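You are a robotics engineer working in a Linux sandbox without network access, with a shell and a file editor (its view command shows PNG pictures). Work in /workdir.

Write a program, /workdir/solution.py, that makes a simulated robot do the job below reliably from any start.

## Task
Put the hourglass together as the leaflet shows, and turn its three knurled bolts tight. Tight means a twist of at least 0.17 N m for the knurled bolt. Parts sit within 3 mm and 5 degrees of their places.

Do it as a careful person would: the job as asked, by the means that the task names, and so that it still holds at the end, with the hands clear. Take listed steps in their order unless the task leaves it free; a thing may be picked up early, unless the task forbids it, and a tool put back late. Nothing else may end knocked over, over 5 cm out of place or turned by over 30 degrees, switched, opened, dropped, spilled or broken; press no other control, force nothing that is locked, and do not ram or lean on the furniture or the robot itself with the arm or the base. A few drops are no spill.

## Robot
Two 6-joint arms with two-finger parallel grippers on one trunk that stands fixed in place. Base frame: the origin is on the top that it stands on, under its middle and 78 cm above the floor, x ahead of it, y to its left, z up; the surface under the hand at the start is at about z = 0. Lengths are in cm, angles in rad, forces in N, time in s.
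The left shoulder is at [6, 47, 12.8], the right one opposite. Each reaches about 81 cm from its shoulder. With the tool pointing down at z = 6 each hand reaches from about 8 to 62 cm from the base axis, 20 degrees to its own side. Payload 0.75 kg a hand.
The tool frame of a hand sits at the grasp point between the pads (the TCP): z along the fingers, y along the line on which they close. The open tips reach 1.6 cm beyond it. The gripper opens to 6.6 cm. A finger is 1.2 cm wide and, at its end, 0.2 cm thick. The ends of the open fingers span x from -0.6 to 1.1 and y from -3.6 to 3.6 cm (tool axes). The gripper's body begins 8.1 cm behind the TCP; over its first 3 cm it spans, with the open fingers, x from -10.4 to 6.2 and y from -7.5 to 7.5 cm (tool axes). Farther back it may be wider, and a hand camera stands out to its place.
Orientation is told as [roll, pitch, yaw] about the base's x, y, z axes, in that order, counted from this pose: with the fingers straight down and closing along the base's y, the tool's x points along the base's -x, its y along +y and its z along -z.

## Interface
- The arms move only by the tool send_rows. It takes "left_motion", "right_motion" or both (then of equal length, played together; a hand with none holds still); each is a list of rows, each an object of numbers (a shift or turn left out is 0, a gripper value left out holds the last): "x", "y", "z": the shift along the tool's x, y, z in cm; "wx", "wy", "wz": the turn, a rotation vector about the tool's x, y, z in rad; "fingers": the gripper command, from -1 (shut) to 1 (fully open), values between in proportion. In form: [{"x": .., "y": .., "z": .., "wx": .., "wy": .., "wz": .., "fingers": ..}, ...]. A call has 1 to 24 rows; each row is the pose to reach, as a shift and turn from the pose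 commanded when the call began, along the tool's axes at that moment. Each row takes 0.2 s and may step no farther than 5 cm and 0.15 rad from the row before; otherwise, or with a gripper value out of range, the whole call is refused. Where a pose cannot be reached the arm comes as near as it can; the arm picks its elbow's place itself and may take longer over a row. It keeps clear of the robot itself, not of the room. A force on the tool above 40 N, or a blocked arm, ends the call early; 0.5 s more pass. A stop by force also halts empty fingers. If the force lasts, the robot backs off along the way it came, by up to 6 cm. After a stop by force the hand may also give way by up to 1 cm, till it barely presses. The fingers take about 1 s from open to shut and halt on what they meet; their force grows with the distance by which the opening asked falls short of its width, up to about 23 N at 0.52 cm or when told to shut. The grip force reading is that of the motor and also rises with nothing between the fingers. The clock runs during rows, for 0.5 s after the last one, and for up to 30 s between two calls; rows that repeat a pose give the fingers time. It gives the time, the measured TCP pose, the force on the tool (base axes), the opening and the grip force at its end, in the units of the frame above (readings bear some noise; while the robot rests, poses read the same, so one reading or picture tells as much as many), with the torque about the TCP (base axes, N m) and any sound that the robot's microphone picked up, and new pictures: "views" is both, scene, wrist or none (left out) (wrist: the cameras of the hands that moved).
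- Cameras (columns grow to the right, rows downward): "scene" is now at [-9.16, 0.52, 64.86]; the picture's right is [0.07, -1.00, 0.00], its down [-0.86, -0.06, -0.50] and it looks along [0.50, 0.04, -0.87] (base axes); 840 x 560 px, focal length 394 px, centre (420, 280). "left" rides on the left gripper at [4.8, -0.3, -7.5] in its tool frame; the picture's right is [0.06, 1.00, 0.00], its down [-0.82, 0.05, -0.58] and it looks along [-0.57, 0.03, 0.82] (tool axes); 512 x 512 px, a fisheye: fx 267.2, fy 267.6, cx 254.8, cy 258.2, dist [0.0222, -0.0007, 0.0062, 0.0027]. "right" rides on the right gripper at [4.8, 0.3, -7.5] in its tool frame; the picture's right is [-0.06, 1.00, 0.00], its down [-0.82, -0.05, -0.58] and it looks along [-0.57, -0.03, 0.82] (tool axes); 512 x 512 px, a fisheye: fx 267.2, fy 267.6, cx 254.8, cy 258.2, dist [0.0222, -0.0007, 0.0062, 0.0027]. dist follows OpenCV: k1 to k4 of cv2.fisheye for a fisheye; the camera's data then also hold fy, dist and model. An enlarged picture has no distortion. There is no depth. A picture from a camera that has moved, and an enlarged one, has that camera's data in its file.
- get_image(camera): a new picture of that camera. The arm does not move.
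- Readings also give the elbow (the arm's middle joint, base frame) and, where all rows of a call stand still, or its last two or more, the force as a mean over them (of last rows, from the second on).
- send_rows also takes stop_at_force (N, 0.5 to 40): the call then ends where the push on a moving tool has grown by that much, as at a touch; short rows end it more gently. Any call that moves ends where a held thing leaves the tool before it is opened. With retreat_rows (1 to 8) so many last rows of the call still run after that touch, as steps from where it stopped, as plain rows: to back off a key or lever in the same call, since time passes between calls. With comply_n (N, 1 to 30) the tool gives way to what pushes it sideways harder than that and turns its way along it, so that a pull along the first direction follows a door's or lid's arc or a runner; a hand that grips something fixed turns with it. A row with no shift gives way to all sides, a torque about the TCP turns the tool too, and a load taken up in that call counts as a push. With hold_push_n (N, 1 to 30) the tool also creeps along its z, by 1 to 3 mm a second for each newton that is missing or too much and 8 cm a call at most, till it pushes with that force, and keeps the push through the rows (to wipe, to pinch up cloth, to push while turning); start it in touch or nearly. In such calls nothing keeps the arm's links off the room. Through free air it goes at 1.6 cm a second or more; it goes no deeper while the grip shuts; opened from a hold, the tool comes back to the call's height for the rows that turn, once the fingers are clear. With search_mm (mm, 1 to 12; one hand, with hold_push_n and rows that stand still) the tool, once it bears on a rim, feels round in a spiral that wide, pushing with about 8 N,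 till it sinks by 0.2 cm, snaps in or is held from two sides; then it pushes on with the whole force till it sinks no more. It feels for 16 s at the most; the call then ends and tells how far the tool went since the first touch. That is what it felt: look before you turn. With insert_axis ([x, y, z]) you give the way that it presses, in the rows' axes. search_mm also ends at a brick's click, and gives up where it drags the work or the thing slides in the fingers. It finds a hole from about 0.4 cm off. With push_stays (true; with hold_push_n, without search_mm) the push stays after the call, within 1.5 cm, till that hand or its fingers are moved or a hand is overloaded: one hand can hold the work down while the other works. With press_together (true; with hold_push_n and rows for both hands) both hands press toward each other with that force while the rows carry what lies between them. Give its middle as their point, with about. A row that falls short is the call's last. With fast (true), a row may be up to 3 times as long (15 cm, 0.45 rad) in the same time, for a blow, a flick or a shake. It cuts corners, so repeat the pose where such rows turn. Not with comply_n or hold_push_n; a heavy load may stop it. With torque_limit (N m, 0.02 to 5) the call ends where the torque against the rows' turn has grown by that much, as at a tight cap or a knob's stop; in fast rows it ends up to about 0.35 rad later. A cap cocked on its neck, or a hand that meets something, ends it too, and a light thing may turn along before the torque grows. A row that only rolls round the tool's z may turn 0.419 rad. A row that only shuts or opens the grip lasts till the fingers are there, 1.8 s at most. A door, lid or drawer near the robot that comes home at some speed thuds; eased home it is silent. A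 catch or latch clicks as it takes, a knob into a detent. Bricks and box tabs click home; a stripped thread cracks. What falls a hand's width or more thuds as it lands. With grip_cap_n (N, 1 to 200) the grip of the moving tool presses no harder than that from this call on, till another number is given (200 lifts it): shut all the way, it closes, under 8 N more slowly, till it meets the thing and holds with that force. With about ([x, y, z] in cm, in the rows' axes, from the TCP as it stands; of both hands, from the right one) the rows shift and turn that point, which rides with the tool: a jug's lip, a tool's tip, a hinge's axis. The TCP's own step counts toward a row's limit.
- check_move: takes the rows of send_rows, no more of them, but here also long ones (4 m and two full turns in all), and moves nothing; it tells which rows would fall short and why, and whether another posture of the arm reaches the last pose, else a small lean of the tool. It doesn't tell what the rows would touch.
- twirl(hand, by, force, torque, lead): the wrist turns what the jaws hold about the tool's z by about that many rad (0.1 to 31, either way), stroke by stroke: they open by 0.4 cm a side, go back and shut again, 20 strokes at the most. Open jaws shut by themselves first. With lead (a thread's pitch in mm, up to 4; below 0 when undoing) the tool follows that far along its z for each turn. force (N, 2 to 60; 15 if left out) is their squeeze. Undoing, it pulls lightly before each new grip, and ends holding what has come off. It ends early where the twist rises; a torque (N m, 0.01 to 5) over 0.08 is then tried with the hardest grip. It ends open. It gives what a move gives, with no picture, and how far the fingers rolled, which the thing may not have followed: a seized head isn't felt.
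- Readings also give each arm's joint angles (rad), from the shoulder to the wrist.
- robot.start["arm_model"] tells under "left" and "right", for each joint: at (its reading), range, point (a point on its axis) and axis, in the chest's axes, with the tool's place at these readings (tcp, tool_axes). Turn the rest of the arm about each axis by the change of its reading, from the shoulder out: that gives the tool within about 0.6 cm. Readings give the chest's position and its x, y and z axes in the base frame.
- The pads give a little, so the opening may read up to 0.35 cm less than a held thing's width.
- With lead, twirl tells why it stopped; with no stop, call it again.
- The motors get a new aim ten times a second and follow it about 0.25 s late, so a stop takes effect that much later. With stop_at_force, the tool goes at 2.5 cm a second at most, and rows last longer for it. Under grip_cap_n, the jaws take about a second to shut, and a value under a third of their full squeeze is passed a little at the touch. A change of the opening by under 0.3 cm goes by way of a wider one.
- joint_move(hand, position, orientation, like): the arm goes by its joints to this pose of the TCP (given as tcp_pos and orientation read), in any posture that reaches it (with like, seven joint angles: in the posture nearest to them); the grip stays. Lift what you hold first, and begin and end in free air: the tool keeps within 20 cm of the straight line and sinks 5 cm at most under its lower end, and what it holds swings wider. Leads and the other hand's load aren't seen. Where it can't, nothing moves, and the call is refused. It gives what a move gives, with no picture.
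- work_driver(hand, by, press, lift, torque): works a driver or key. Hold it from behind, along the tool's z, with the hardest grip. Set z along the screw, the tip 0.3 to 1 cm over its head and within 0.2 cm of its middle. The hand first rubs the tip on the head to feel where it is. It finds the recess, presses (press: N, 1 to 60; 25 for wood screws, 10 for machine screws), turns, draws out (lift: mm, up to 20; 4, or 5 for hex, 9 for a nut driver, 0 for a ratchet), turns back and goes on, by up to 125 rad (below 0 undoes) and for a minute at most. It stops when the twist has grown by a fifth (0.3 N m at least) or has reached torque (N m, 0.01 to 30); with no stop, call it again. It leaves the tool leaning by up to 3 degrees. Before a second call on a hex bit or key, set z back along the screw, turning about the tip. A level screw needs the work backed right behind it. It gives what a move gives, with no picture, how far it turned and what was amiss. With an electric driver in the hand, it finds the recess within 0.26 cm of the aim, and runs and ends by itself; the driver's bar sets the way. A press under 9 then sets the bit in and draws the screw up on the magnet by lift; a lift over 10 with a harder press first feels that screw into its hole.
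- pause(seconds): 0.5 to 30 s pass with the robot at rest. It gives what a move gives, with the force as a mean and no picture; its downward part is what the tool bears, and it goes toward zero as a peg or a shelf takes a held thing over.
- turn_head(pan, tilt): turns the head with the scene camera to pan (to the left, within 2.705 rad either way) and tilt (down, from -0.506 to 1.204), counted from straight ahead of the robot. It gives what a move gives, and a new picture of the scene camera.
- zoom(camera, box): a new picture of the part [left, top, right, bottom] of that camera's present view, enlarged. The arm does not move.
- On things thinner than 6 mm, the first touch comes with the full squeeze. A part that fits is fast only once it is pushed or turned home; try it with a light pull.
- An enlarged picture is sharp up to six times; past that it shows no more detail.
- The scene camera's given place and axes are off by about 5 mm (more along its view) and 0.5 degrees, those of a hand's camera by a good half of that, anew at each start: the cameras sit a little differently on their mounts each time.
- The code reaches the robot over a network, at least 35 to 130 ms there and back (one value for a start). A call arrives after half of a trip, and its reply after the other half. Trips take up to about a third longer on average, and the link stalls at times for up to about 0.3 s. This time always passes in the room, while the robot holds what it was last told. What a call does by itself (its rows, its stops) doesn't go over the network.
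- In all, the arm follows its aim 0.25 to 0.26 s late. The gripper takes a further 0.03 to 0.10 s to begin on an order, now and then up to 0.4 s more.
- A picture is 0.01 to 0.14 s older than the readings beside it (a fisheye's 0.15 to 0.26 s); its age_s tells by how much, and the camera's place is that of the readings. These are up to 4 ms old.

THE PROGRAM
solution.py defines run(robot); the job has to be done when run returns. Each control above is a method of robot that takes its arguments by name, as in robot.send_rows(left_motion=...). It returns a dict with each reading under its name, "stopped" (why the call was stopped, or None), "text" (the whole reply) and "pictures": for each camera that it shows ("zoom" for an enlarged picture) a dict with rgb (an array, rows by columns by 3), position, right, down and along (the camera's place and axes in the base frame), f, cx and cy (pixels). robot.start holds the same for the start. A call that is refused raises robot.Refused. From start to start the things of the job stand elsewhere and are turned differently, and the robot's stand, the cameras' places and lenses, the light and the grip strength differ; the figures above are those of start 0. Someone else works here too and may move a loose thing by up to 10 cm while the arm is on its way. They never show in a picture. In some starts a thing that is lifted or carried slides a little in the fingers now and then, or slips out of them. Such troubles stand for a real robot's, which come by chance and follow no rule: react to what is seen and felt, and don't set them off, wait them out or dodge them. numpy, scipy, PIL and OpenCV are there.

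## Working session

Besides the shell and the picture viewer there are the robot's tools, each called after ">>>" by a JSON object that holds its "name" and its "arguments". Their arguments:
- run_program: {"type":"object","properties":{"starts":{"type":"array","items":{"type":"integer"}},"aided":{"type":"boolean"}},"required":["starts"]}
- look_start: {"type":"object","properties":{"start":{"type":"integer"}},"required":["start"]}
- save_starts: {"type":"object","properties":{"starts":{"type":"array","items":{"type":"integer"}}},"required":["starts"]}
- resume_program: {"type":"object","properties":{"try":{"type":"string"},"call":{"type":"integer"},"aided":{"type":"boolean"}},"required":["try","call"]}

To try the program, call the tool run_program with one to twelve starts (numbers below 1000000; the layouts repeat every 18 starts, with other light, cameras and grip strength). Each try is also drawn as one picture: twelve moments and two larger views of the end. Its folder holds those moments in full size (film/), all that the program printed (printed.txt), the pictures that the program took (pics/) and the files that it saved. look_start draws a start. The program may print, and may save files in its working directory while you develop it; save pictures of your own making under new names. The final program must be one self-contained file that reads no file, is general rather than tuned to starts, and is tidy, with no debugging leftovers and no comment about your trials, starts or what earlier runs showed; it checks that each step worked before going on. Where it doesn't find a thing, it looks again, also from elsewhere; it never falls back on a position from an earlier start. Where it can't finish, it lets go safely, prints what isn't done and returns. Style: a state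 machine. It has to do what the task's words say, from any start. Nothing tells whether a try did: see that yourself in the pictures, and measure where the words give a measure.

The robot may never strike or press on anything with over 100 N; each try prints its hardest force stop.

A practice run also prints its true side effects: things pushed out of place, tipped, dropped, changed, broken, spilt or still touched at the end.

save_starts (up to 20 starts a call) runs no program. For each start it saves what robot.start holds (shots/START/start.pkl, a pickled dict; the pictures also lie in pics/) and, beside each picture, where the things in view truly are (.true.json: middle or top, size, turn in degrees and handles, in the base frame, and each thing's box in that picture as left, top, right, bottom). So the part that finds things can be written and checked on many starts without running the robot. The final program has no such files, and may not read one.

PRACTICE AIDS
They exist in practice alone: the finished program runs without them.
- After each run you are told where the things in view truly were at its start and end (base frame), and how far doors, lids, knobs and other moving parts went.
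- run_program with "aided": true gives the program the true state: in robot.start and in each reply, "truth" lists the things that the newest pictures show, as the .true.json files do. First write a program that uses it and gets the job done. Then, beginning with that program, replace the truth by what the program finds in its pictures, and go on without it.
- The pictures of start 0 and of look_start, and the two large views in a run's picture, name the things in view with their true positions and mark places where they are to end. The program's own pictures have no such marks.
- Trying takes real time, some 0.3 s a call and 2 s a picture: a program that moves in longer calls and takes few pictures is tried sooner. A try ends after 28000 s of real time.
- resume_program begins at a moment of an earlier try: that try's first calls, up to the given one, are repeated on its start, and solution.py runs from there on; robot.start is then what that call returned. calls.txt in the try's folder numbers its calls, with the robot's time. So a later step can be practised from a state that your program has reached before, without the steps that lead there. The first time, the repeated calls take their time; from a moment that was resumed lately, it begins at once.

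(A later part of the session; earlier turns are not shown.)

```bash
cd /workdir; sed -n 15,235p src/h_job.py
```

```text
# Where the hand cameras look from (turn, elevation, distance, roll), and for each new search the
# head's pan and how far from the base the hands look.
VIEWS = ((0, 0.95, 41, 0), (0.7, 0.8, 42, 0), (0, 1.15, 33, 0.9), (0, 1.15, 33, -0.9), (-0.7, 0.8, 42, 0),
         (0, 0.65, 46, 0))
SEARCHES = ((0.0, (0, 0, 0)), (0.35, (-4, 14, 0)), (-0.35, (8, -10, 0)), (0.0, (14, 10, 0)))

# The bolts: how far they screw down, how far the hand follows for each rad, how far they surely turn freely,
# the wrist's roll either way, and the twists that tell a seated head, that are enough, and that are ample
# (N m, beyond the wrist's friction).
THREAD, LEAD, FREE_TURN, SWING = 0.5, 0.018, 33.0, 2.4
SEATED, ENOUGH, AMPLE = 0.085, 0.18, 0.26
MOST_SETBACKS, MOST_PECKS, MOST_STROKES = 7, 20, 24


class Job:
    """The state machine. Each state is a method that does its work and names the next state."""

    def __init__(self, robot):
        self.world, self.state = World(robot), "begin"
        self.fitted, self.turned, self.tight = [None] * len(STEPS), [0.0] * len(STEPS), {}
        self.shots, self.twists, self.drags, self.strokes = [], [], [], 0
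        self.index = self.setbacks = self.searches = self.pecks = 0
        self.arm = self.part = self.grasp = self.pitch = None

    def run(self):
        while self.state:
            try:
                self.state = getattr(self, self.state)()
            except (Trouble, np.linalg.LinAlgError) as trouble:
                print(f"setback at the {self.step.name}: {trouble}")
                self.setbacks += 1
                self.state = ("recover" if self.setbacks < MOST_SETBACKS else
                              "give_up" if self.setbacks < MOST_SETBACKS + 3 else "report")

    # ------------------------------------------------------------------------ the step at hand

    @property
    def step(self):
        return STEPS[self.index]

    def support(self):
        return self.world.base if self.step.on is None else self.fitted[self.step.on]

    def goal(self):
        return self.support().at() @ pose(self.step.place)

    def rises(self):
        return 0, self.step.depth / 2, self.step.depth + HOVER

    def mouth(self):
        """Two points over the mouth of the part's place."""
        return apply(self.goal(), np.outer(self.step.depth + np.array([0.2, 1.5]), UP))

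    def miss(self):
        """The part's offset from its place, in the axes of that place."""
        return inverse(self.goal()) @ self.part.at()

    def in_place(self):
        miss, kind = self.miss(), self.part.kind
        askew = 0 if kind.turned else abs(wrap(heading(miss), THIRD))
        return (norm(apply(miss, kind.middle)[:2]) < 0.6 and max(lean(miss), askew) < 0.1
                and -0.3 - THREAD * (kind is BOLT) < miss[2, 3] < 0.3)

    def upright(self):
        """The part's turn about its axis, with the lean taken out and its holes over the pillars."""
        R = self.miss()[:3, :3]
        R = turn_onto(R[:, 2], UP) @ R
        return R if self.part.kind.turned else rot_z(-wrap(heading(R), THIRD)) @ R

    def tool_for(self, height):
        """The tool pose that holds the part upright, so high over its place."""
        return self.goal() @ pose(UP * height, self.upright()) @ inverse(self.part.at()) @ self.arm.at()

    def foot(self):
        """The held part's lower end, in the tool's frame."""
        return (inverse(self.arm.at()) @ self.part.at())[:3, 3]

    def height(self):
        """How high the part stands over the mouth of its place."""
        return self.miss()[2, 3] - self.step.depth

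    def off_centre(self):
        """How far the part is from the middle of its place, as a share of the step's slack."""
        miss = self.miss()
        askew = 0 if self.part.kind.turned else wrap(heading(miss), THIRD) * SEAT_RADIUS / 2
        return math.hypot(norm(miss[:2, 3]), askew) / self.step.slack

    def frame(self):
        """The pillars and the plate, as far as they are in place."""
        return [p for p in self.fitted if p is not None and p.kind in (PILLAR, PLATE)]

    def watch(self, close=False, push=0.0):
        """Both hands look at the part and at what stands round its place; close up, at a bolt's tip alone.

        push is how far the hand may have moved the top of the work. Tells whether both were seen.
        """
        world, part = self.world, self.part
        if self.arm.load is part:
            world.belief.loosen(part.name, [0.02, 0.02, 0.02, 0.004, 0.004, 0.003])
        high = part.kind in (PLATE, BOLT)
        marks = [world.base] + (self.frame() if high else [self.support()] * (self.step.on is not None))
        world.belief.loosen(world.base.name, np.multiply(SLIDING, push))
        world.sway(marks[1:] if part.kind is BOLT else [], 0.02 + push)
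        for mark in marks[1:]:
            lean_by = 0.002 + push / 12 * (part.kind is not BOLT)
            world.belief.loosen(mark.name, [0, 0, 0, lean_by, lean_by, 0] if mark.kind is not PLATE else np.zeros(6))
        balls = np.vstack([p.balls() for p in marks + [part]])
        mouth = self.mouth()[0]
        balls = balls[balls[:, 2] > mouth[2] - 6] if high else balls[balls[:, 2] < mouth[2] + 5]
        if close and part.kind is BOLT:
            marks, balls = [marks[-1], self.support()], np.array([[*mouth, 2]])
        seen = world.look([self.arm.camera, world.other(self.arm).camera], marks + [part], balls)
        return seen[-1] and any(seen[:-1])

    def watch_surely(self, **options):
        if not (self.watch(**options) or self.watch(push=0.3)):
            raise Trouble(f"the {self.part.kind.name} or its place is not to be seen")

    def glance(self):
        """Checks in the scene camera that the loose parts still stand where they stood."""
        shot = self.world.shoot(self.world.scene)
        for part in self.world.parts:
            if part.known and part.parent is None and part.showing > 0.6:
                if self.world.showing(shot, part, 1.0) < 0.15:
                    raise Trouble(f"a {part.kind.name} has been moved")

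    # ------------------------------------------------------------------------ finding the parts

    def begin(self):
        for arm in self.world.arms:
            arm.jump(arm.home)
        return "find_base"

    def find_base(self):
        world, base = self.world, self.world.base
        world.turn_head(SEARCHES[self.searches % len(SEARCHES)][0], 1.05)
        self.shots = [world.shoot(world.scene)]
        if not (base.known and world.study(base, world.shoot(world.scene, base.balls()))):
            self.searches += not world.find_base(self.shots[0])
            if not base.known:
                raise Trouble("the base is not to be seen")
        world.map_clutter(self.shots[0].view)
        return "tour"

    def tour(self):
        """Each free hand looks from several sides; the base tells how its arm and camera truly stand."""
        world, shots = self.world, []
        centre = world.base.middle() + SEARCHES[self.searches % len(SEARCHES)][1]
        for arm in (arm for arm in world.arms if arm.load is None):
            seen = []
            for view in VIEWS:
                q = facing(arm, centre, *view)
                if arm.leeway(q) > 0.06 and Room(world, arm).gap(q) > 4:
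                    arm.swing(q, 6.6)
                    shot = world.shoot(arm.camera)
                    seen += [shot] * (world.study(world.base, shot) is not False)
            arm.swing(arm.home)
            arm.calibrated |= len(seen) > 1
            if not arm.calibrated:
                raise Trouble(f"the {arm.side} camera does not find the base")
            shots.append(seen)
        self.shots += [shot for pair in itertools.zip_longest(*shots) for shot in pair if shot]
        return "survey"

    def survey(self):
        """Checks the parts that are known against the new pictures and searches for the others."""
        world = self.world
        for part in world.parts[1:]:
            if part.known and part.parent not in world.arms:
                rule = possible if part in self.fitted else proven if part.fallen else likely
                part.known = world.confirm(part, self.shots, rule)
        self.fitted = [part if part is not None and part.known else None for part in self.fitted]
        for kind, parts in itertools.groupby(world.parts[1:], lambda p: p.kind):
            world.locate([part for part in parts if not part.known], self.shots)
        for part in world.parts:
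            part.showing = world.showing(self.shots[0], part, 0.0) if part.known else 0.0
        world.map_clutter(self.shots[0].view)
        self.shots = []
        return "choose"

    # ------------------------------------------------------------------------ fitting a part

    def choose(self):
        world = self.world
        if None not in self.fitted:
            return "choose_bolt"
        if self.arm is not None and self.arm.load is not None:
            return "carry" if self.setbacks < 4 else "set_down"
        self.index = self.fitted.index(None)
        loose = [p for p in world.parts if p.kind is self.step.kind and p.known and p not in self.fitted]
        for self.part in loose:
            if self.in_place():
                return "accept"
        if not loose:
            self.searches += 1
            raise Trouble(f"no {self.step.kind.name} is to be seen")
        self.glance()
        self.part, self.arm, self.grasp = plan_grasp(world, loose, self.goal(), self.rises(), self.setbacks)
        return "approach"

    def approach(self):
        world, arm, part = self.world, self.arm, self.part
        hover = hover_over(part, self.grasp)
        go_home(world, world.other(arm))
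        travel(world, arm, arm.joints_for(shifted(part.at() @ self.grasp, UP * hover)), part.kind.grip.opening)
        for rise, within in ((hover - 1.8, 0.25), (0, 0.2), (0, 0.12)):
            if not world.look([arm.camera], [part])[0]:
                raise Trouble(f"the {part.kind.name} is not where it was")
            arm.settle(shifted(part.at() @ self.grasp, UP * rise), within=within)
        return "grip"

    def grip(self):
        """Shuts the fingers, a little higher up if they catch on something wider, and lifts the part."""
        world, arm, part, grip = self.world, self.arm, self.part, self.part.kind.grip
        if not arm.shut(part.kind):
            arm.open(grip.opening)
            arm.settle(shifted(part.at() @ self.grasp, 0.25 * UP), within=0.08)
            if not arm.shut(part.kind):
                raise Trouble(f"the fingers did not close on the {part.kind.name}")
        part.put(part.at(), [0.12, 0.12, 0.1, 0.03, 0.03, 0.01 if part.kind.turned else 0.04], LOOSE, arm, grip.point)
        arm.load = part
```

```bash
cd /workdir; cat src/e_arm.py; cat dev/t_plan.py
```

```text
# ---------------------------------------------------------------------------- the arms

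TOOL_DOWN = np.diag([-1.0, 1.0, -1.0])
TOOL_AHEAD = np.array([[0, 0, 1.0], [0, 1, 0], [-1, 0, 0]])
UPPER_ARM, FOREARM, HAND_LENGTH = np.array([6.0, 0, 30.0]), 30.0, 20.0
JOINTS = [0, 1, 3, 4, 5, 6]
PLAY = np.array([1.2, 1.2, 1.5, 2.5, 2.5, 2.5]) * 1e-3


def tool_axes(azimuth, pitch):
    """The fingers point down, raised by pitch toward the azimuth, and close along a level line."""
    return rot_z(azimuth) @ rot_y(-pitch) @ TOOL_DOWN


class Linkage:
    """The kinematics of one arm: as its motors read it, and corrected by the belief."""

    def __init__(self, belief, side, start):
        self.belief, self.side, self.sign = belief, side, 1 if side == "right" else -1
        model = start["arm_model"][side]
        self.shoulder = np.round(np.add(model["point"][1], start["chest position"]), 1)
        self.low, self.high = np.array(model["range"])[JOINTS].T
        self.q = np.array(start[side + "_joint angles"])[JOINTS]
        self.read(start)
        belief.renew(side + " zero", [0.025, 0.01, 0.012, 0.05, 0.04, 0.04])
        belief.renew(side + " flex", [0.005, 0.005, 0.02, 0.025])
        belief.renew(side + " play", PLAY)

    def read(self, reply):
        R = Rotation.from_euler("xyz", reply[self.side + "_orientation"]).as_matrix() @ TOOL_DOWN
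        rough = np.array(reply[self.side + "_joint angles"])[JOINTS]
        q = self.solve(pose(reply[self.side + "_tcp_pos"], R), rough)
        self.q = q if q is not None and np.abs(q - rough).max() < 0.02 else rough
        self.gap = reply[self.side + "_finger_gap"]
        self.squeeze = reply[self.side + "_grasp_force"]
        self.force, self.torque = np.array(reply[self.side + "_ft_force"]), np.array(reply[self.side + "_ft_torque"])

    def links(self, q):
        """Elbow, wrist and tool pose for these joint angles."""
        A = rot_z(self.sign * q[0]) @ rot_y(q[1])
        B = A @ rot_y(q[2] - math.pi / 2)
        C = B @ rot_x(self.sign * q[3]) @ rot_y(q[4]) @ rot_x(self.sign * q[5])
        elbow = self.shoulder + A @ UPPER_ARM
        wrist = elbow + FOREARM * B[:, 0]
        return elbow, wrist, pose(wrist + HAND_LENGTH * C[:, 0], C @ TOOL_AHEAD)

    def forward(self, q):
        return self.links(q)[2]

    def solve(self, T, like=None):
        """Joint angles for a tool pose, elbow up; the wrist is flipped only if like has it so."""
        w = T[:3, 3] - HAND_LENGTH * T[:3, 2] - self.shoulder
        azimuth, out, upper = math.atan2(w[1], w[0]), math.hypot(w[0], w[1]), norm(UPPER_ARM)
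        c = (upper ** 2 + w @ w - FOREARM ** 2) / (2 * upper * norm(w))
        if abs(c) > 1:
            return None
        raised = math.atan2(w[2], out) + math.acos(c)
        slope = math.atan2(w[2] - upper * math.sin(raised), out - upper * math.cos(raised))
        shoulder = math.pi / 2 - raised - math.atan2(UPPER_ARM[0], UPPER_ARM[2])
        M = (rot_z(azimuth) @ rot_y(-slope)).T @ T[:3, :3] @ TOOL_AHEAD.T
        s = -1 if like is not None and like[4] < 0 else 1
        return np.array([self.sign * azimuth, shoulder, math.pi / 2 - shoulder - slope,
                         self.sign * math.atan2(s * M[1, 0], -s * M[2, 0]),
                         s * math.acos(np.clip(M[0, 0], -1, 1)),
                         self.sign * math.atan2(s * M[0, 1], s * M[0, 2])])

    def error(self, q, x=None):
        """How far the joints truly stand from these readings: zero offsets, sag and play."""
        elbow, wrist, T = self.links(q)
        load = T[:3, 3] - 11 * T[:3, 2]
        across, along = rot_z(self.sign * q[0])[:, 1], (wrist - elbow) / FOREARM
        bend = rot_vec(along * self.sign * q[3]) @ across
        arms = [(across, load - self.shoulder), (across, load - elbow),
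                (self.sign * along, load - wrist), (bend, load - wrist)]
        levers = np.array([a[1] * r[0] - a[0] * r[1] for a, r in arms]) / FOREARM
        error = self.belief.get(self.side + " zero", x) + self.belief.get(self.side + " play", x)
        error[1:5] += levers * self.belief.get(self.side + " flex", x)
        return error

    def at(self, x=None, q=None):
        """The tool's true pose, now or at the readings q."""
        q = self.q if q is None else q
        return self.forward(q + self.error(q, x))

    def blocks(self):
        return [self.side + name for name in (" zero", " flex", " play")]

    def joints_for(self, T):
        """The readings at which the tool truly stands at T, or None if that is beyond the arm."""
        q = self.solve(T)
        return None if q is None else q - self.error(q - self.error(q))

    def leeway(self, q):
        """The least angle that any joint has left before a stop or a stretched-out posture."""
        if q is None:
            return -1.0
        return min((q - self.low).min(), (self.high - q).min(), q[4] - 0.15, q[2] - 0.3)


# The hand's shape in the tool's frame. A finger's sections give z, its x from and to, and its inner
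# and outer y, counted from half the gap. Balls give x, y, z and radius.
TIP = np.array([0.37, 0, 1.5])
FINGER = np.array([(1.5, -0.15, 0.9, -0.1, 0.15), (0.4, -0.7, 1.1, 0, 0.5), (-0.9, -1.2, 1.4, 0.12, 1.1),
                   (-2.3, -1.7, 1.7, 0.27, 1.8), (-3.8, -2.25, 2.05, 0.42, 2.45), (-5.3, -2.8, 3.0, 0.58, 2.7),
                   (-7.2, -2.2, 2.4, 0.7, 2.7)])
FINGER_BALLS = np.array([(x, (inner + outer) / 2, z, r) for z, left, right, inner, outer in FINGER
                         for r in [(outer - inner) / 2] for x in np.linspace(left + r, right - r, 3)])
BODY_BALLS = np.array([(0, y, -9.2, 2.3) for y in (-5.6, -2.8, 0, 2.8, 5.6)] + [
    (5.1, 0, -8.4, 1.3), (0, 0, -12, 3.7), (-4.8, 0, -12, 2.4), (-8.4, 0, -11.8, 3.6), (0, 0, -17, 4), (0, 0, -21, 4.2)])


def finger_corners(gap, side, first, last, margin):
    return np.array([(x, side * (gap / 2 + y), z + margin) for z, left, right, inner, outer in FINGER[first:last]
                     for x in (left - margin, right + margin) for y in (inner - margin, outer + margin)])


class Arm(Linkage):
    """An arm that is moved by rows, with the sag and the friction of its joints allowed for."""

    def __init__(self, link, belief, side, start):
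        super().__init__(belief, side, start)
        self.link, self.load, self.camera, self.calibrated = link, None, None, False
        self.aim, self.trim, self.lead, self.adrift = self.q, np.zeros(6), np.zeros(6), True
        self.home = self.solve(pose((28, -36 * self.sign, 27), tool_axes(0.46 * self.sign, 0.2)))

    def update(self, reply):
        before = self.q
        self.read(reply)
        moved = np.abs(self.q - before).max()
        if moved > 3e-4:
            self.belief.renew(self.side + " play", PLAY, 0.9 * math.exp(-moved / 0.3))

    def balls(self, q=None, gap=None):
        """Balls that enclose the fingers, the hand and the forearm."""
        q = self.q if q is None else q
        elbow, wrist, T = self.links(q + self.error(q))
        finger = FINGER_BALLS + (0, (self.gap if gap is None else gap) / 2, 0, 0)
        hand = np.vstack([finger, finger * (1, -1, 1, 1), BODY_BALLS])
        forearm = np.c_[np.linspace(wrist, elbow, 7)[1:], np.full(6, 4.2)]
        return np.vstack([np.c_[apply(T, hand[:, :3]), hand[:, 3]], forearm])

    def holds(self):
        return self.load is not None and abs(self.gap - self.load.kind.grip.width) < 0.7

    def presses(self):
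        """Whether the hand bears down on something with more than the joints' friction can feign."""
        return self.force[2] > 4.5

    def aim_for(self, q):
        """The command that leaves the joints at q: ahead of them by their sag and their lead on friction."""
        reach = norm((self.links(q)[1] - self.shoulder)[:2]) / FOREARM
        sag = np.array([0, 4.4 - 18.4 * reach, -7.4, 1.5, -1.8, 0])
        drag = np.array([2.4, 5.2 + 9.5 * reach, 5.9, 1.4, 2.9, 1.9])
        return q + self.trim + 1e-3 * (sag + drag * self.lead)

    def jump(self, q):
        """Goes by the robot's own joint move, after which the commanded pose is known."""
        self.trim, self.lead = np.zeros((2, 6))
        aim = self.aim_for(q)
        T = self.forward(aim)
        angles = Rotation.from_matrix(T[:3, :3] @ TOOL_DOWN.T).as_euler("xyz")
        reply = self.link.call("joint_move", hand=self.side, position=T[:3, 3].tolist(),
                               orientation=angles.tolist(), like=np.insert(q, 2, 0).tolist())
        self.aim, self.adrift = aim, False
        self.check(reply)

    def check(self, reply):
        """A stop sets the commanded poses of both arms to the measured ones."""
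        if reply["stopped"] or "out of reach" in reply["text"]:
            for arm in self.link.arms if reply["stopped"] else [self]:
                arm.aim, arm.adrift = arm.q, True
            raise Trouble(f"the {self.side} arm stopped short: {reply['stopped'] or 'out of reach'}")
        if self.load is not None and not self.holds():
            raise Trouble(f"the {self.load.kind.name} has left the fingers")

    def send(self, aims, gap=None):
        """Commands these joint angles, one a row, and the fingers' gap."""
        steps = [self.aim]
        for aim in aims:
            step = untwist(inverse(self.forward(steps[-1])) @ self.forward(aim))
            count = max(1, math.ceil(max(norm(step[:3]) / 4.5, norm(step[3:]) / 0.135)))
            steps += list(np.linspace(steps[-1], aim, count + 1)[1:])
        fingers = {} if gap is None else {"fingers": float(np.clip(gap / 3.3 - 1, -1, 1))}
        for first in range(1, len(steps), 24):
            back, batch = inverse(self.forward(self.aim)), steps[first:first + 24]
            rows = [dict(zip(("x", "y", "z", "wx", "wy", "wz"), untwist(back @ self.forward(aim)).tolist()), **fingers)
                    for aim in batch]
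            reply = self.link.call("send_rows", **{self.side + "_motion": rows})
            self.aim = batch[-1]
            self.check(reply)

    def follow(self, path, gap=None, free=True):
        """Moves through these joint readings. In free air, what is missing at the end trims the next move.

        The shoulder's command ends well within its band of friction, so that the arm does not creep.
        """
        anchor, aims = self.q, []
        for q in path:
            moving = np.abs(q - anchor) > 7e-4
            self.lead, anchor = np.where(moving, np.sign(q - anchor), self.lead), np.where(moving, q, anchor)
            aims.append(self.aim_for(q))
        self.lead[1] *= 0.5
        self.send([(self.aim + aims[0]) / 2] + aims + [aims[-1]] * 2 + [self.aim_for(path[-1])], gap)
        if free:
            self.trim = self.trim + 0.4 * np.clip(path[-1] - self.q, -0.015, 0.015)
            if norm(apply(self.at(), TIP) - apply(self.at(q=path[-1]), TIP)) > 1.3 + self.adrift:
                self.adrift = True
                raise Trouble(f"the {self.side} arm did not get where it was sent")

    def swing(self, goal, gap=None):
        """Turns all joints evenly to the readings goal, high above the table."""
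        if self.adrift:
            self.jump(self.q)
        self.follow(list(np.linspace(self.q, goal, 2 + int(norm(goal - self.q) / 0.11))[1:]), gap, free=False)

    def inch(self, T, point):
        """A small step that takes a point of the tool, and its heading, toward T by shoulder and wrist alone.

        The robot ignores steps under a millimetre, so the shoulder's command swings within its friction.
        """
        now, used = self.at(), np.eye(6)[[1, 3, 4, 5]]

        def change(A):
            return np.r_[apply(A, point) - apply(now, point), 5 * vec_of(A[:3, :3] @ now[:3, :3].T)[2]]

        slopes = np.array([change(self.at(q=self.q + 1e-4 * joint)) * 1e4 for joint in used])
        step = np.linalg.solve(slopes @ slopes.T + np.eye(4), slopes @ (change(T) * (0.75, 0.75, 1, 0.75))) @ used
        way = np.sign(step) * (np.abs(step) > (0, 1.5e-3, 0, 6e-4, 6e-4, 1.5e-3))
        self.trim = self.trim + self.aim - self.aim_for(self.q)
        backlash = np.array([0, 0.7, 0, 0.7, 0.3, 0.7])
        self.lead = np.where((way != 0) & (way * self.lead < backlash), backlash * way, self.lead)
        aim = self.aim_for(self.q + np.abs(way) * np.clip(step, -0.03, 0.03))
        swung = aim - used[0] * math.copysign(0.006, self.lead[1])
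        self.send([(self.aim + swung) / 2, swung, aim, aim])

    def line(self, goal, vias=(), point=TIP, pace=2.5):
        """Readings that take a point of the tool straight to the readings goal; None if out of reach."""
        start, end = self.at(), self.at(q=goal)
        corners = np.array([apply(start, point), *vias, apply(end, point)])
        marks = np.r_[0, np.cumsum(np.linalg.norm(np.diff(corners, axis=0), axis=1) + 1e-6)]
        count = math.ceil(1.25 * max(marks[-1] / pace, norm(goal - self.q) * 20 / pace))
        speeds = np.minimum(np.minimum(np.arange(1, count + 1), np.arange(count, 0, -1)), 3)
        path, least = [], min(0.02, self.leeway(self.q) - 0.01, self.leeway(goal))
        for t in np.cumsum(speeds)[:-1] / speeds.sum():
            R = self.at(q=self.q + t * (goal - self.q))[:3, :3]
            q = self.joints_for(pose([np.interp(t * marks[-1], marks, c) for c in corners.T] - R @ point, R))
            if self.leeway(q) < least or np.abs(q - (path[-1] if path else self.q)).max() > 0.5:
                return None
            path.append(q)
        return path + [goal]

    def glide(self, T, point=TIP, pace=1.2, free=True):
        """Takes the tool to the true pose T, and this point of it in a straight line."""
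        goal = self.joints_for(T)
        path = self.line(goal, point=point, pace=pace) if self.leeway(goal) > 0.01 else None
        if path is None:
            raise Trouble(f"the {self.side} arm cannot reach")
        self.follow(path, free=free)

    def settle(self, T, point=TIP, within=0.1, pace=1.2):
        """Takes the tool to T and corrects until a point of it stands there, or until it meets something."""
        for _ in range(6):
            off = norm((apply(self.at(), point) - apply(T, point)) * (1, 1, 0.5))
            if off > 0.45 or norm(vec_of(inverse(T) @ self.at())) > 0.03:
                self.glide(T, point, pace)
            elif off > within:
                self.inch(T, point)
            if self.presses():
                self.ease()
                break

    def ease(self, weight=0.0):
        """Takes the strain out of the arm where it stands; some of its weight may lean on the joints' friction."""
        self.trim, self.lead = np.zeros(6), np.array([0, weight, weight, 0, 0, 0])
        self.send([self.aim_for(self.q)] * 2)

    def open(self, gap):
        for _ in range(4):
            self.send([self.aim] * 3, gap)
            if self.gap > gap - 0.25:
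                return
        raise Trouble(f"the {self.side} fingers do not open")

    def shut(self, kind):
        """Shuts the fingers and tells whether they stand as far apart as this kind of part is wide."""
        for _ in range(3):
            self.send([self.aim] * 3, 0.0)
            if self.gap < kind.grip.width + 0.05:
                break
        return abs(self.gap - kind.grip.width) < 0.5

    def roll(self, angle, lead=0.0):
        """Turns the tool about its own axis, clockwise as seen from behind, and advances it by lead per rad."""
        count = 1 + int(abs(angle) / 0.41)
        rows = [{"wz": float(a), "z": float(a * lead)} for a in angle * np.minimum(np.arange(1, count + 3) / count, 1)]
        reply = self.link.call("send_rows", **{self.side + "_motion": rows})
        self.aim = self.solve(self.forward(self.aim) @ pose(UP * angle * lead, rot_z(angle)))
        self.lead[5] = np.sign(self.sign * angle)
        self.check(reply)

    def wring(self, angle, point):
        """Turns the tool a little about a line through this point, along its own axis."""
        aim = self.solve(self.forward(self.aim) @ pose(point, rot_z(angle)) @ pose(-point))
        self.send([aim] * 2)
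"""which grasps the planner picks now, at the choose checkpoints"""
exec(open('/workdir/dev/pairs.py').read())
import time
for f in sorted(sum((glob.glob('/workdir/runs/'+a) for a in sys.argv[2:]),[])):
    job,n=Un(open(f,'rb')).load(); w=job.world
    if None not in job.fitted or job.fitted.index(None) not in eval(sys.argv[1]) or (job.arm and job.arm.load): continue
    job.index=job.fitted.index(None); t=time.time()
    loose=[p for p in w.parts if p.kind is job.step.kind and p.known and p not in job.fitted]
    part,arm,grasp=plan_grasp(w,loose,job.goal(),job.rises(),0); room=Room(w,arm,[part])
    c,T=best_spin(room,part.kind,job.goal(),grasp,job.rises(),-0.05); eye=(T@arm.camera.mount)[:3,3]+UP*job.step.depth
    print(f[14:37],job.index,arm.side,'cost %.1f'%c,'sight %.1f'%gaps(sight_lines(job.goal()[None,:3,3]+UP*job.step.depth,eye),room.cylinders).min(),'clear %.1f'%room.parts_gap(arm.joints_for(T),part.kind.grip.width+1.2),'q',arm.joints_for(T).round(2),'%.1fs'%(time.time()-t))
```

```bash
cd /workdir; cat src/a_head.py src/c_kinds.py src/f_world.py
```

```text
"""Assembles the hourglass: cork ring, sand glass, cork ring, three pillars, top plate, three bolts.

Parts are found in the scene camera and located by fitting their outlines to the pictures of the
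scene camera and the hand cameras. A state machine runs through the leaflet's steps; each step is
checked before the next one begins. Lengths are in cm, angles in rad.
"""
import copy
import itertools
import math
from collections import namedtuple

import cv2
import numpy as np
from scipy.linalg import block_diag
from scipy.spatial.transform import Rotation

UP = np.array([0.0, 0.0, 1.0])


# ---------------------------------------------------------------------------- rigid motions

def rot_x(a):
    c, s = math.cos(a), math.sin(a)
    return np.array([[1, 0, 0], [0, c, -s], [0, s, c]])


def rot_y(a):
    c, s = math.cos(a), math.sin(a)
    return np.array([[c, 0, s], [0, 1, 0], [-s, 0, c]])


def rot_z(a):
    c, s = math.cos(a), math.sin(a)
    return np.array([[c, -s, 0], [s, c, 0], [0, 0, 1]])


def rot_vec(w):
    return cv2.Rodrigues(np.array(w, float))[0]


def vec_of(R):
    return Rotation.from_matrix(R[:3, :3]).as_rotvec()


def pose(p=(0, 0, 0), R=None):
    T = np.eye(4)
    T[:3, 3] = p
    if R is not None:
        T[:3, :3] = R
    return T


def inverse(T):
    return pose(-T[:3, :3].T @ T[:3, 3], T[:3, :3].T)


def apply(T, P):
    return np.asarray(P, float) @ T[:3, :3].T + T[:3, 3]


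def shifted(T, d):
    return pose(T[:3, 3] + d, T[:3, :3])


def twist(x):
    """The small motion with shift x[:3] and rotation vector x[3:]."""
    return pose(x[:3], rot_vec(x[3:6]))


def untwist(T):
    return np.r_[T[:3, 3], vec_of(T)]


def norm(v):
    return float(np.linalg.norm(v))


def unit(v):
    return v / np.maximum(np.linalg.norm(v, axis=-1, keepdims=True), 1e-12)


def wrap(a, period=2 * math.pi):
    return (a + period / 2) % period - period / 2


def turn_onto(a, b):
    """The shortest rotation that takes direction a to direction b."""
    axis = np.cross(a, b)
    return rot_vec(unit(axis) * math.atan2(norm(axis), a @ b))


def lean(T):
    return math.acos(np.clip(T[2, 2], -1, 1))


def heading(T):
    return math.atan2(T[1, 0], T[0, 0])

def ramp(value, zero, one):
    return np.clip((value - zero) / (one - zero), 0, 1)


def circle(radius, height, count):
    return [(radius * math.cos(a), radius * math.sin(a), height)
            for a in np.linspace(0, 2 * math.pi, count, False)]


class Trouble(Exception):
    """Something did not go as expected; the state machine decides what to do about it."""


# ---------------------------------------------------------------------------- the kinds of parts

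# Where the fingertips hold a part (a point in its frame), its width there, how far the fingers open
# for it, the tool's pitches to choose from, and how high it must rise to come off its stand.
Grip = namedtuple("Grip", "point width opening pitches rise")


class Kind:
    """What is known of a kind of part. Its frame has the origin under its middle and z along its axis.

    hull lists cylinders (x, y, radius, bottom, top) that enclose it; inside and outside are points
    that show, and do not show, its material; level is the height at which it is laid out.
    """

    def __init__(self, name, shape, material, hull, inside, outside, level=0.0, grip=None, turned=True):
        self.name, self.shape, self.material, self.hull = name, shape, material, np.array(hull, float)
        self.stencil, self.inside = np.vstack([inside, outside]), len(inside)
        self.level, self.grip, self.turned, self.middle = level, grip, turned, UP * shape.height / 2
        self.screen = shape.wall if isinstance(shape, Vessel) else shape
        balls = []
        for x, y, radius, bottom, top in hull:
            size = min(radius, (top - bottom) / 2, 1.3)
            for z in np.linspace(bottom + size, top - size, 1 + math.ceil((top - bottom - 2 * size) / 1.3)):
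                balls += [(x + a, y + b, z, size) for a, b, _ in circle(radius - size, 0, 8 if radius > size else 1)]
        self.balls = np.array(balls)


def plate_outline():
    end = [(SEAT_RADIUS + 1.53 * math.cos(a), 1.53 * math.sin(a), 0) for a in np.radians(range(-90, 91, 30))]
    return threefold([(2.0, -1.5, 0)] + end + [(2.0, 1.5, 0)])[:, :2]


BASE = Kind(
    "base",
    Drilled(Lathe([(0, 0), (6.4, 0), (6.4, 2.19), (6.1, 2.5), (2.128, 2.5), (2.128, 1.8), (0, 1.8)],
                  creases=(2,), holes=(4,), skip=(1,), spacing=0.3), 0.58),
    marble, [(0, 0, 6.4, 0, 2.5)], circle(3.3, 2.5, 4) + circle(5.6, 2.5, 8), circle(8.2, 1.2, 12), turned=False)
RING = Kind(
    "cork ring",
    Lathe([(1.23, 0), (1.98, 0), (2.1, 0.12), (2.1, 1.58), (1.98, 1.7), (1.23, 1.7), (1.23, 0)]),
    cork, [(0, 0, 2.1, 0, 1.7)], circle(1.66, 1.7, 8), circle(3.3, 0.85, 8),
    grip=Grip((0, 0, 0.9), 4.2, 5.8, (0.1, 0.2, 0.3), 1.5))
GLASS = Kind(
    "sand glass",
    Vessel(Lathe(mirrored([(0, 0), (1.12, 0), (1.2, 0.09), (1.2, 1.08), (1.58, 1.08), (2.44, 1.9), (2.5, 2.62),
                           (2.3, 3.39), (1.62, 4.37), (0.29, 5.6)], 11.2)),
           Lathe([(0, 0.2), (1.08, 0.2), (1.08, 1.2), (1.72, 1.2), (2.26, 1.74), (2.35, 2.5), (0, 3.7)])),
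    sand, [(0, 0, 1.2, 0, 11.2), (0, 0, 2.5, 1.3, 9.9)], circle(1.4, 2.6, 6), circle(3.7, 2.4, 8),
    grip=Grip((0, 0, 10.42), 2.38, 4.2, (0.1, 0.2, 0.3), 2.2))
PILLAR = Kind(
    "pillar",
    Lathe(mirrored([(0.32, 0), (0.42, 0), (0.538, 0.12), (0.538, 0.7), (0.886, 0.7), (0.886, 1.89), (0.73, 2.21),
                    (0.886, 2.5)], 13.1) + [(0.32, 0)], holes=(15,), skip=(0,)),
    walnut, [(0, 0, 0.9, 0, 13.1)], [(0, 0, z) for z in np.linspace(1, 12.3, 8)],
    [(x, 0, z) for x in (-1.9, 1.9) for z in (2, 5, 8, 11)], level=1.6,
    grip=Grip((0, 0, 9.8), 1.78, 3.4, (0.35, 0.5), 3.6))
PLATE = Kind(
    "top plate",
    Drilled(Prism(plate_outline(), 1.2), 0.625),
    walnut, [(0, 0, 2.5, 0, 1.2)] + [(x, y, 1.6, 0, 1.2) for x, y, _ in SEATS],
    threefold([(1.5, 0, 1.2), (3.2, 0, 1.2), (5.0, 0.95, 1.2), (5.0, -0.95, 1.2)]),
    threefold([(-4.2, 0, 0.6), (4.4, 3.2, 0.6), (4.4, -3.2, 0.6), (7.5, 0, 0.6)]),
    grip=Grip((3.1, 0, 0.25), 3.0, 4.8, (0.1, 0.2, 0.3), 1.5), turned=False)
BOLT = Kind(
    "knurled bolt",
    Lathe([(0, 0), (0.245, 0), (0.245, 14.25), (1.13, 14.25), (1.235, 14.36), (1.235, 15.72), (1.1, 15.85),
           (0, 15.85)]),
    brass, [(0, 0, 0.3, 0, 14.3), (0, 0, 1.25, 14.25, 15.85)],
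    circle(0.6, 15.3, 4) + [(0, 0, z) for z in (5, 7.5, 10, 12.5)], circle(2.5, 15, 6), level=0.6,
    grip=Grip((0, 0, 14.4), 2.47, 4.2, (0.65, 0.55, 0.4), 4.6))

# How high over a pillar's foot the tool stands to turn a bolt, and its rise and pitch when it waits above.
HEAD_GRIP, HEAD_HOVER = 15.9, (3.8, 0.15)


# ---------------------------------------------------------------------------- seeing and finding

class Link:
    """Passes calls to the robot and its readings to the arms."""

    def __init__(self, robot):
        self.robot, self.arms = robot, []

    def call(self, name, **arguments):
        try:
            reply = getattr(self.robot, name)(**arguments)
        except self.robot.Refused as refusal:
            raise Trouble(f"{name} was refused: {refusal}") from refusal
        if "left_tcp_pos" in reply:
            for arm in self.arms:
                arm.update(reply)
        return reply


# A picture with its camera and the readings of that camera's arm.
Shot = namedtuple("Shot", "view camera q")
SIGHT_ERROR = np.diag(np.array([0.012, 0.012, 0.02, 0.0012, 0.0012, 0.002]) ** 2)
LOOSE, SLIDING = (0.25, 0.25, 0.25, 0.05, 0.05, 0.03), (0.3, 0.3, 0, 0, 0, 0.05)


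class World:
    """The arms, the cameras and the parts, with all that is believed about them."""

    def __init__(self, robot):
        self.link, self.belief, self.chance = Link(robot), Belief(), np.random.default_rng(0)
        self.arms = self.link.arms = [Arm(self.link, self.belief, side, robot.start) for side in ("left", "right")]
        for arm in self.arms:
            arm.camera = HandCamera(self.belief, arm, robot.start["pictures"][arm.side])
        counts = [(BASE, 1), (PLATE, 1), (PILLAR, 3), (BOLT, 3), (GLASS, 1), (RING, 2)]
        self.parts = [Part(self.belief, f"{kind.name} {i + 1}", kind) for kind, count in counts for i in range(count)]
        self.base, self.scene, self.pan, self.clutter = self.parts[0], None, None, []

    def other(self, arm):
        return self.arms[arm is self.arms[0]]

    def turn_head(self, pan, tilt):
        if pan != self.pan:
            picture = self.link.call("turn_head", pan=pan, tilt=tilt)["pictures"]["scene"]
            self.scene, self.pan = SceneCamera(self.belief, picture), pan

    def shoot(self, camera, balls=None):
        """A new picture with the robot blanked out, enlarged on these balls if any are given."""
        back, whole, reach = inverse(camera.at()), camera.whole, 200.0
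        if balls is None:
            picture = self.link.call("get_image", camera=camera.name)["pictures"][camera.name]
        else:
            C = apply(back, balls[:, :3])
            U, distance = whole.project(C), np.linalg.norm(C, axis=1)
            pad = (whole.focal[0] * (balls[:, 3] + 0.7) / distance)[:, None]
            low, high, reach = (U - pad).min(0), (U + pad).max(0), distance.max() + 6
            half = whole.size * np.clip(((high - low) / whole.size).max(), 1 / 6, 0.6) / 2
            centre = np.clip((low + high) / 2, half, whole.size - half)
            box = [int(c) for c in (*(centre - half), *(centre + half))]
            picture = self.link.call("zoom", camera=camera.name, box=box)["pictures"]["zoom"]
        view = View(picture, camera.table_tone)
        for arm in self.arms:
            tool, own = back @ arm.at(), camera is arm.camera
            for side, (first, last) in itertools.product((-1, 1), ((0, 3), (2, 5), (4, 7))):
                if norm(tool[:3, 3]) < reach:
                    view.blank(apply(tool, finger_corners(arm.gap, side, first, last, 0.12 if own else 0.2)))
            for *middle, radius in [] if own else arm.balls()[2 * len(FINGER_BALLS):]:
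                middle = apply(back, middle)
                if radius < norm(middle) < reach:
                    view.blank(middle + np.array(circle(1.1 * radius, 0, 12)) @ turn_onto(UP, middle).T)
        return Shot(view, camera, None if camera is self.scene else camera.arm.q)

    def sight(self, shot, part):
        """A part in a picture, fitted from where it is believed to be; None if too little of it would show."""
        def relation(x):
            return inverse(shot.camera.at(x, shot.q)) @ part.at(x) @ pose(part.kind.middle)

        slopes = self.belief.slopes(relation, shot.camera.blocks() + part.blocks())
        back = inverse(shot.camera.at(q=shot.q))
        blockers = [(p.kind.screen, back @ p.at()) for p in self.parts
                    if p.known and p is not part and norm(p.middle() - part.middle()) < 22]
        sight = Sight(shot.view, part.kind, relation(None), slopes @ self.belief.cov @ slopes.T + SIGHT_ERROR, blockers)
        return None if sight.trace.count < 20 else (sight.solve(self.chance), relation, slopes)

    def take_in(self, shots, part, least):
        """Fits a part to pictures in turn. Gives the merits of the fits, and for each picture
        True if the part is there, False if it is not and None if it would be hidden."""
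        merits, verdicts = [], []
        for shot in shots:
            found = self.sight(shot, part)
            if found is None:
                verdicts.append(None)
                continue
            sight, relation, slopes = found
            merits.append(sight.merit())
            verdicts.append(sight.support >= least and sight.surprise <= 6 and sight.trace.count >= 15)
            if verdicts[-1]:
                self.belief.absorb(relation, slopes, sight)
        return merits, verdicts

    def study(self, part, *shots, least=0.45):
        """Takes in what pictures show of a part. True if it is there, False if not, None if it is hidden.

        A part that fits poorly may have been jolted, so it is looked for once more in a wider range,
        at one pose that suits all of the pictures.
        """
        before = self.belief.saved()
        merits, verdicts = self.take_in(shots, part, least)
        if min(merits, default=1) < 0.7:
            options = [(max(sum(merits) + 0.15, 0.45), verdicts, self.belief.saved())]
            for order in itertools.permutations(shots):
                self.belief.restore(before)
                self.belief.loosen(part.name, part.freedom)
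                merits, verdicts = self.take_in(order, part, least)
                options += [(sum(merits), verdicts, self.belief.saved())] * any(verdicts)
            _, verdicts, best = max(options, key=lambda option: option[0])
            self.belief.restore(best)
        return any(verdicts) if set(verdicts) != {None} else None

    def look(self, cameras, parts, balls=None):
        shots = [self.shoot(camera, balls) for camera in cameras]
        return [self.study(part, *shots) for part in parts]

    def confirm(self, part, shots, rule):
        """Whether a part passes a rule on how many of the nearest pictures show it and how many miss it."""
        nearest = sorted(shots, key=lambda shot: norm(shot.camera.at(q=shot.q)[:3, 3] - part.middle()))
        before, verdicts = self.belief.saved(), []
        for shot in nearest:
            if len(verdicts) - verdicts.count(None) < 5:
                verdicts.append(self.study(part, shot))
        passed = rule(verdicts.count(True), verdicts.count(False))
        if not passed:
            self.belief.restore(before)
        return passed

    def showing(self, shot, part, hidden):
        """How much of a part's material shows where it is believed to be; hidden if the robot covers it."""
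        T = inverse(shot.camera.at(q=shot.q)) @ part.at()
        U = shot.view.project(apply(T, part.kind.stencil[:part.kind.inside]))[None]
        if not shot.view.shows(U).all():
            return hidden
        return float(part.kind.material(shot.view.tones(sample(shot.view.smooth, U))).mean())

    def sway(self, frame, amount):
        """Allows for a push on the frame's top, which shifts and twists the plate and leans the pillars."""
        for shift, turn in (((amount, 0, 0), 0), ((0, amount, 0), 0), ((0, 0, 0), amount / SEAT_RADIUS)):
            motion = {}
            for part in frame:
                T = part.at()
                moved = shift + turn * np.cross(UP, T[:3, 3] - self.base.at()[:3, 3])
                parts = (moved, turn * UP) if part.kind is PLATE else (0 * UP, np.cross(UP, moved) / 12.4)
                motion[part.name] = (np.array(parts) @ T[:3, :3]).ravel()
            self.belief.stir(motion)

    def rate(self, kind, origins, R, shots):
        """How well the pictures agree with a part at each origin, turned by R."""
        total, weight = np.zeros(len(origins)), np.full(len(origins), 0.3)
        for shot, mask in shots:
            T, axes = shot.camera.at(q=shot.q), R.T[None]
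            if kind.turned:
                side = unit(np.cross(R[:, 2], T[:3, 3] - origins - R @ kind.middle))
                axes = np.stack([side, np.cross(R[:, 2], side), 0 * side + R[:, 2]], 1)
            U = shot.view.project(apply(inverse(T), origins[:, None] + kind.stencil @ axes))
            shown = shot.view.shows(U)
            found = sample(mask, U) * shown
            inside, outside = (found[:, part].sum(1) / np.maximum(shown[:, part].sum(1), 1)
                               for part in (slice(kind.inside), slice(kind.inside, None)))
            share = shown.mean(1) ** 3 * (2 if shot.camera is self.scene else 1)
            total, weight = total + share * (inside - outside), weight + share
        return total / weight

    def find(self, kind, shots, stances):
        """Likely poses for a part of this kind, the best first. Stances are its poses over the origin."""
        masked = [(shot, shot.view.mask(kind.material)) for shot in shots]
        grid = np.stack(np.meshgrid(np.arange(2, 58.0), np.arange(-36, 48.0), [0.0]), -1).reshape(-1, 3)
        fine = np.stack(np.meshgrid(*[np.linspace(-0.6, 0.6, 5)] * 2, [0.0]), -1).reshape(-1, 3)
        found = []
        for T in stances:
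            origins = grid + T[:3, 3]
            near = origins[self.rate(kind, origins, T[:3, :3], masked[:3]) > 0.05]
            if len(near):
                near = near[np.argsort(-self.rate(kind, near, T[:3, :3], masked))[:30]]
                near = (near[:, None] + fine).reshape(-1, 3)
                found += zip(self.rate(kind, near, T[:3, :3], masked), (pose(p, T[:3, :3]) for p in near))
        return [T for score, T in sorted(found, key=lambda f: -f[0]) if score > 0.25]

    def has_room(self, kind, T):
        """Whether a part at T would be clear of the fixtures and of the parts that are known."""
        taken = np.vstack([FIXTURES] + [p.cylinders() for p in self.parts if p.known])
        return gaps(np.c_[apply(T, kind.balls[:, :3]), kind.balls[:, 3]], taken).min() > -0.4

    def locate(self, parts, shots):
        """Finds parts of one kind as they are laid out, or else as they may have fallen."""
        for fallen in (False, True)[any(part.fallen for part in parts):]:
            missing, tried = [part for part in parts if not part.known], []
            for T in self.find(parts[0].kind, shots, stances(parts[0].kind, fallen)) if missing else []:
                middle = apply(T, parts[0].kind.middle)
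                if (missing and len(tried) < len(parts) + 4 and all(norm(middle - other) > 2 for other in tried)
                        and self.has_room(parts[0].kind, T)):
                    tried.append(middle)
                    missing = missing[self.try_at(missing[0], T, shots, fallen):]

    def try_at(self, part, T, shots, fallen):
        """Puts a part at about T, and keeps it there if the pictures bear that out."""
        kind = part.kind
        if fallen:
            part.put(T, [0.6, 0.6, 0.6, 0.12, 0.12, 0.12], LOOSE, pivot=kind.middle)
        else:
            tilt = 0.02 if kind.level else 0.004
            part.put(T, [0.5, 0.5, 0.3 if kind is GLASS else 0.05, tilt, tilt, 0.01 if kind.turned else 0.1],
                     np.add(SLIDING, (0, 0, 0, tilt, tilt, 0)))
        part.known = self.confirm(part, shots, proven if fallen else likely)
        part.fallen |= fallen and part.known
        return part.known

    def find_base(self, whole):
        """Finds the base in the scene camera, turned so that its holes, or the pillars in them, show best."""
        base, before = self.base, heading(self.base.at()) if self.base.name in self.belief.slots else 0.0
        frame = [p for p in self.parts if p.known and p.parent is base and p.kind in (PILLAR, PLATE)]
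        for T in self.find(BASE, [whole], stances(BASE))[:1]:
            base.put(T @ pose(R=rot_z(before)), [0.5, 0.5, 0.02, 0.002, 0.002, 0.1], SLIDING)
            close = self.shoot(self.scene, base.balls())
            self.study(base, close, least=0.3)
            T, turns = base.at(), np.linspace(-THIRD / 2, THIRD / 2, 120, False) * (3 if frame else 1)
            if frame:
                spots = np.vstack([apply(inverse(T) @ p.at(), p.kind.stencil[:p.kind.inside]) for p in frame])
                view, merit = whole.view, cv2.GaussianBlur(whole.view.mask(walnut), (0, 0), 2)
            else:
                spots = SEATS + 2.4 * UP
                view, merit = close.view, -tone(cv2.GaussianBlur(close.view.smooth, (0, 0), 5))[..., 0]
            U = view.project(apply(inverse(self.scene.at()) @ T, [spots @ rot_z(a).T for a in turns]))
            best = turns[(sample(merit, U).mean(1) - 0.03 * np.abs(turns)).argmax()]
            base.put(T @ pose(R=rot_z(best)), [0.3, 0.3, 0.02, 0.002, 0.002, 0.04], SLIDING)
            if self.study(base, close):
                return True
        base.known = False
        return False

    def map_clutter(self, view):
        """Distances to whatever else stands on the table: low stands, and tall things at its edges."""
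        grid = np.stack(np.meshgrid(np.arange(0, 80, 0.5), np.arange(-60, 60, 0.5), [0.0]), -1)[:, :, 0]
        U = view.project(apply(inverse(self.scene.at()), grid))
        tones, shown = view.tones(sample(view.smooth, U)), view.shows(U)
        pale = shown & (tones[..., 2] < -0.14) & (tones[..., 1] < -0.05) & (tones[..., 0] > -0.6)
        green = shown & (marble(tones) > 0.5)
        apart = np.linalg.norm(grid - self.base.at()[:3, 3], axis=-1) > 9.5
        for part in self.parts:
            if part.known and part.kind is GLASS:
                pale &= np.linalg.norm(grid - part.at()[:3, 3], axis=-1) > 3
        self.clutter = []
        for cells, height, pad in ((pale & apart, 4.0, 0.0), (green & apart, 13.0, 1.5),
                                   (pale & (grid[..., 0] > 54) & (np.abs(grid[..., 1]) < 25), 27.0, 0.0)):
            cells = cv2.morphologyEx(cells.astype(np.uint8), cv2.MORPH_OPEN, np.ones((7, 7), np.uint8))
            self.clutter.append((np.minimum(cv2.distanceTransform(1 - cells, cv2.DIST_L2, 5) / 2 - pad, 50), height))

    def clutter_gap(self, balls):
        cells = np.clip((balls[:, :2] + (0, 60)) * 2, 0, (159, 239)).astype(int)
        return min([50.0] + [(np.hypot(np.maximum(distance[cells[:, 1], cells[:, 0]], 0),
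                                       np.maximum(balls[:, 2] - height, 0)) - balls[:, 3]).min()
                             for distance, height in self.clutter])


# The camera post and the feet of the arms, as rows of middle, axis, radius and half length.
FIXTURES = np.array([(0, 0, 1.5, 0, 0, 1, 5.5, 1.5), (0, 0, 35, 0, 0, 1, 3, 35)] + [
    (6, y, z, 0, 0, 1, radius, z) for y in (-47, 47) for radius, z in ((11, 1.5), (7.5, 9))], float)


def gaps(balls, cylinders):
    """The gap between each ball and each cylinder; below zero where they overlap."""
    d = balls[:, None, :3] - cylinders[:, :3]
    along = (d * cylinders[:, 3:6]).sum(-1)
    out = np.sqrt(np.maximum((d * d).sum(-1) - along ** 2, 0)) - cylinders[:, 6]
    along = np.abs(along) - cylinders[:, 7]
    return np.minimum(np.maximum(out, along), 0) + np.hypot(np.maximum(out, 0), np.maximum(along, 0)) - balls[:, 3:]


def ball_gap(a, b):
    return (np.linalg.norm(a[:, None, :3] - b[:, :3], axis=-1) - a[:, 3:] - b[:, 3]).min()


# Rules on how many pictures show a part and how many miss it, from the strictest down.

def proven(shown, missed):
    return shown >= max(missed, 2)


def likely(shown, missed):
    return shown >= min(missed, 2)


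def possible(shown, missed):
    return shown > 0 or missed < 3


def stances(kind, fallen=False):
    """The poses over the origin in which a part is laid out, or may lie on the table, a stand or the base."""
    turns = [0] if kind is not PLATE else np.linspace(0, THIRD, 10, False)
    found = [pose(UP * level, rot_z(a)) for a in turns for level in [kind.level] + [0, 1.6, 2.5, 4] * fallen]
    if fallen and kind is not PLATE:
        radius, tilt = kind.hull[:, 2].max(), math.pi / 2 - 0.07 * (kind is BOLT)
        for a, level in itertools.product(np.linspace(0, 2 * math.pi, 32, False), (0, 1.6)):
            R = rot_z(a) @ rot_y(tilt)
            found.append(pose(UP * (level + (0.75 if kind is BOLT else radius)) - R @ kind.middle, R))
    return found
```

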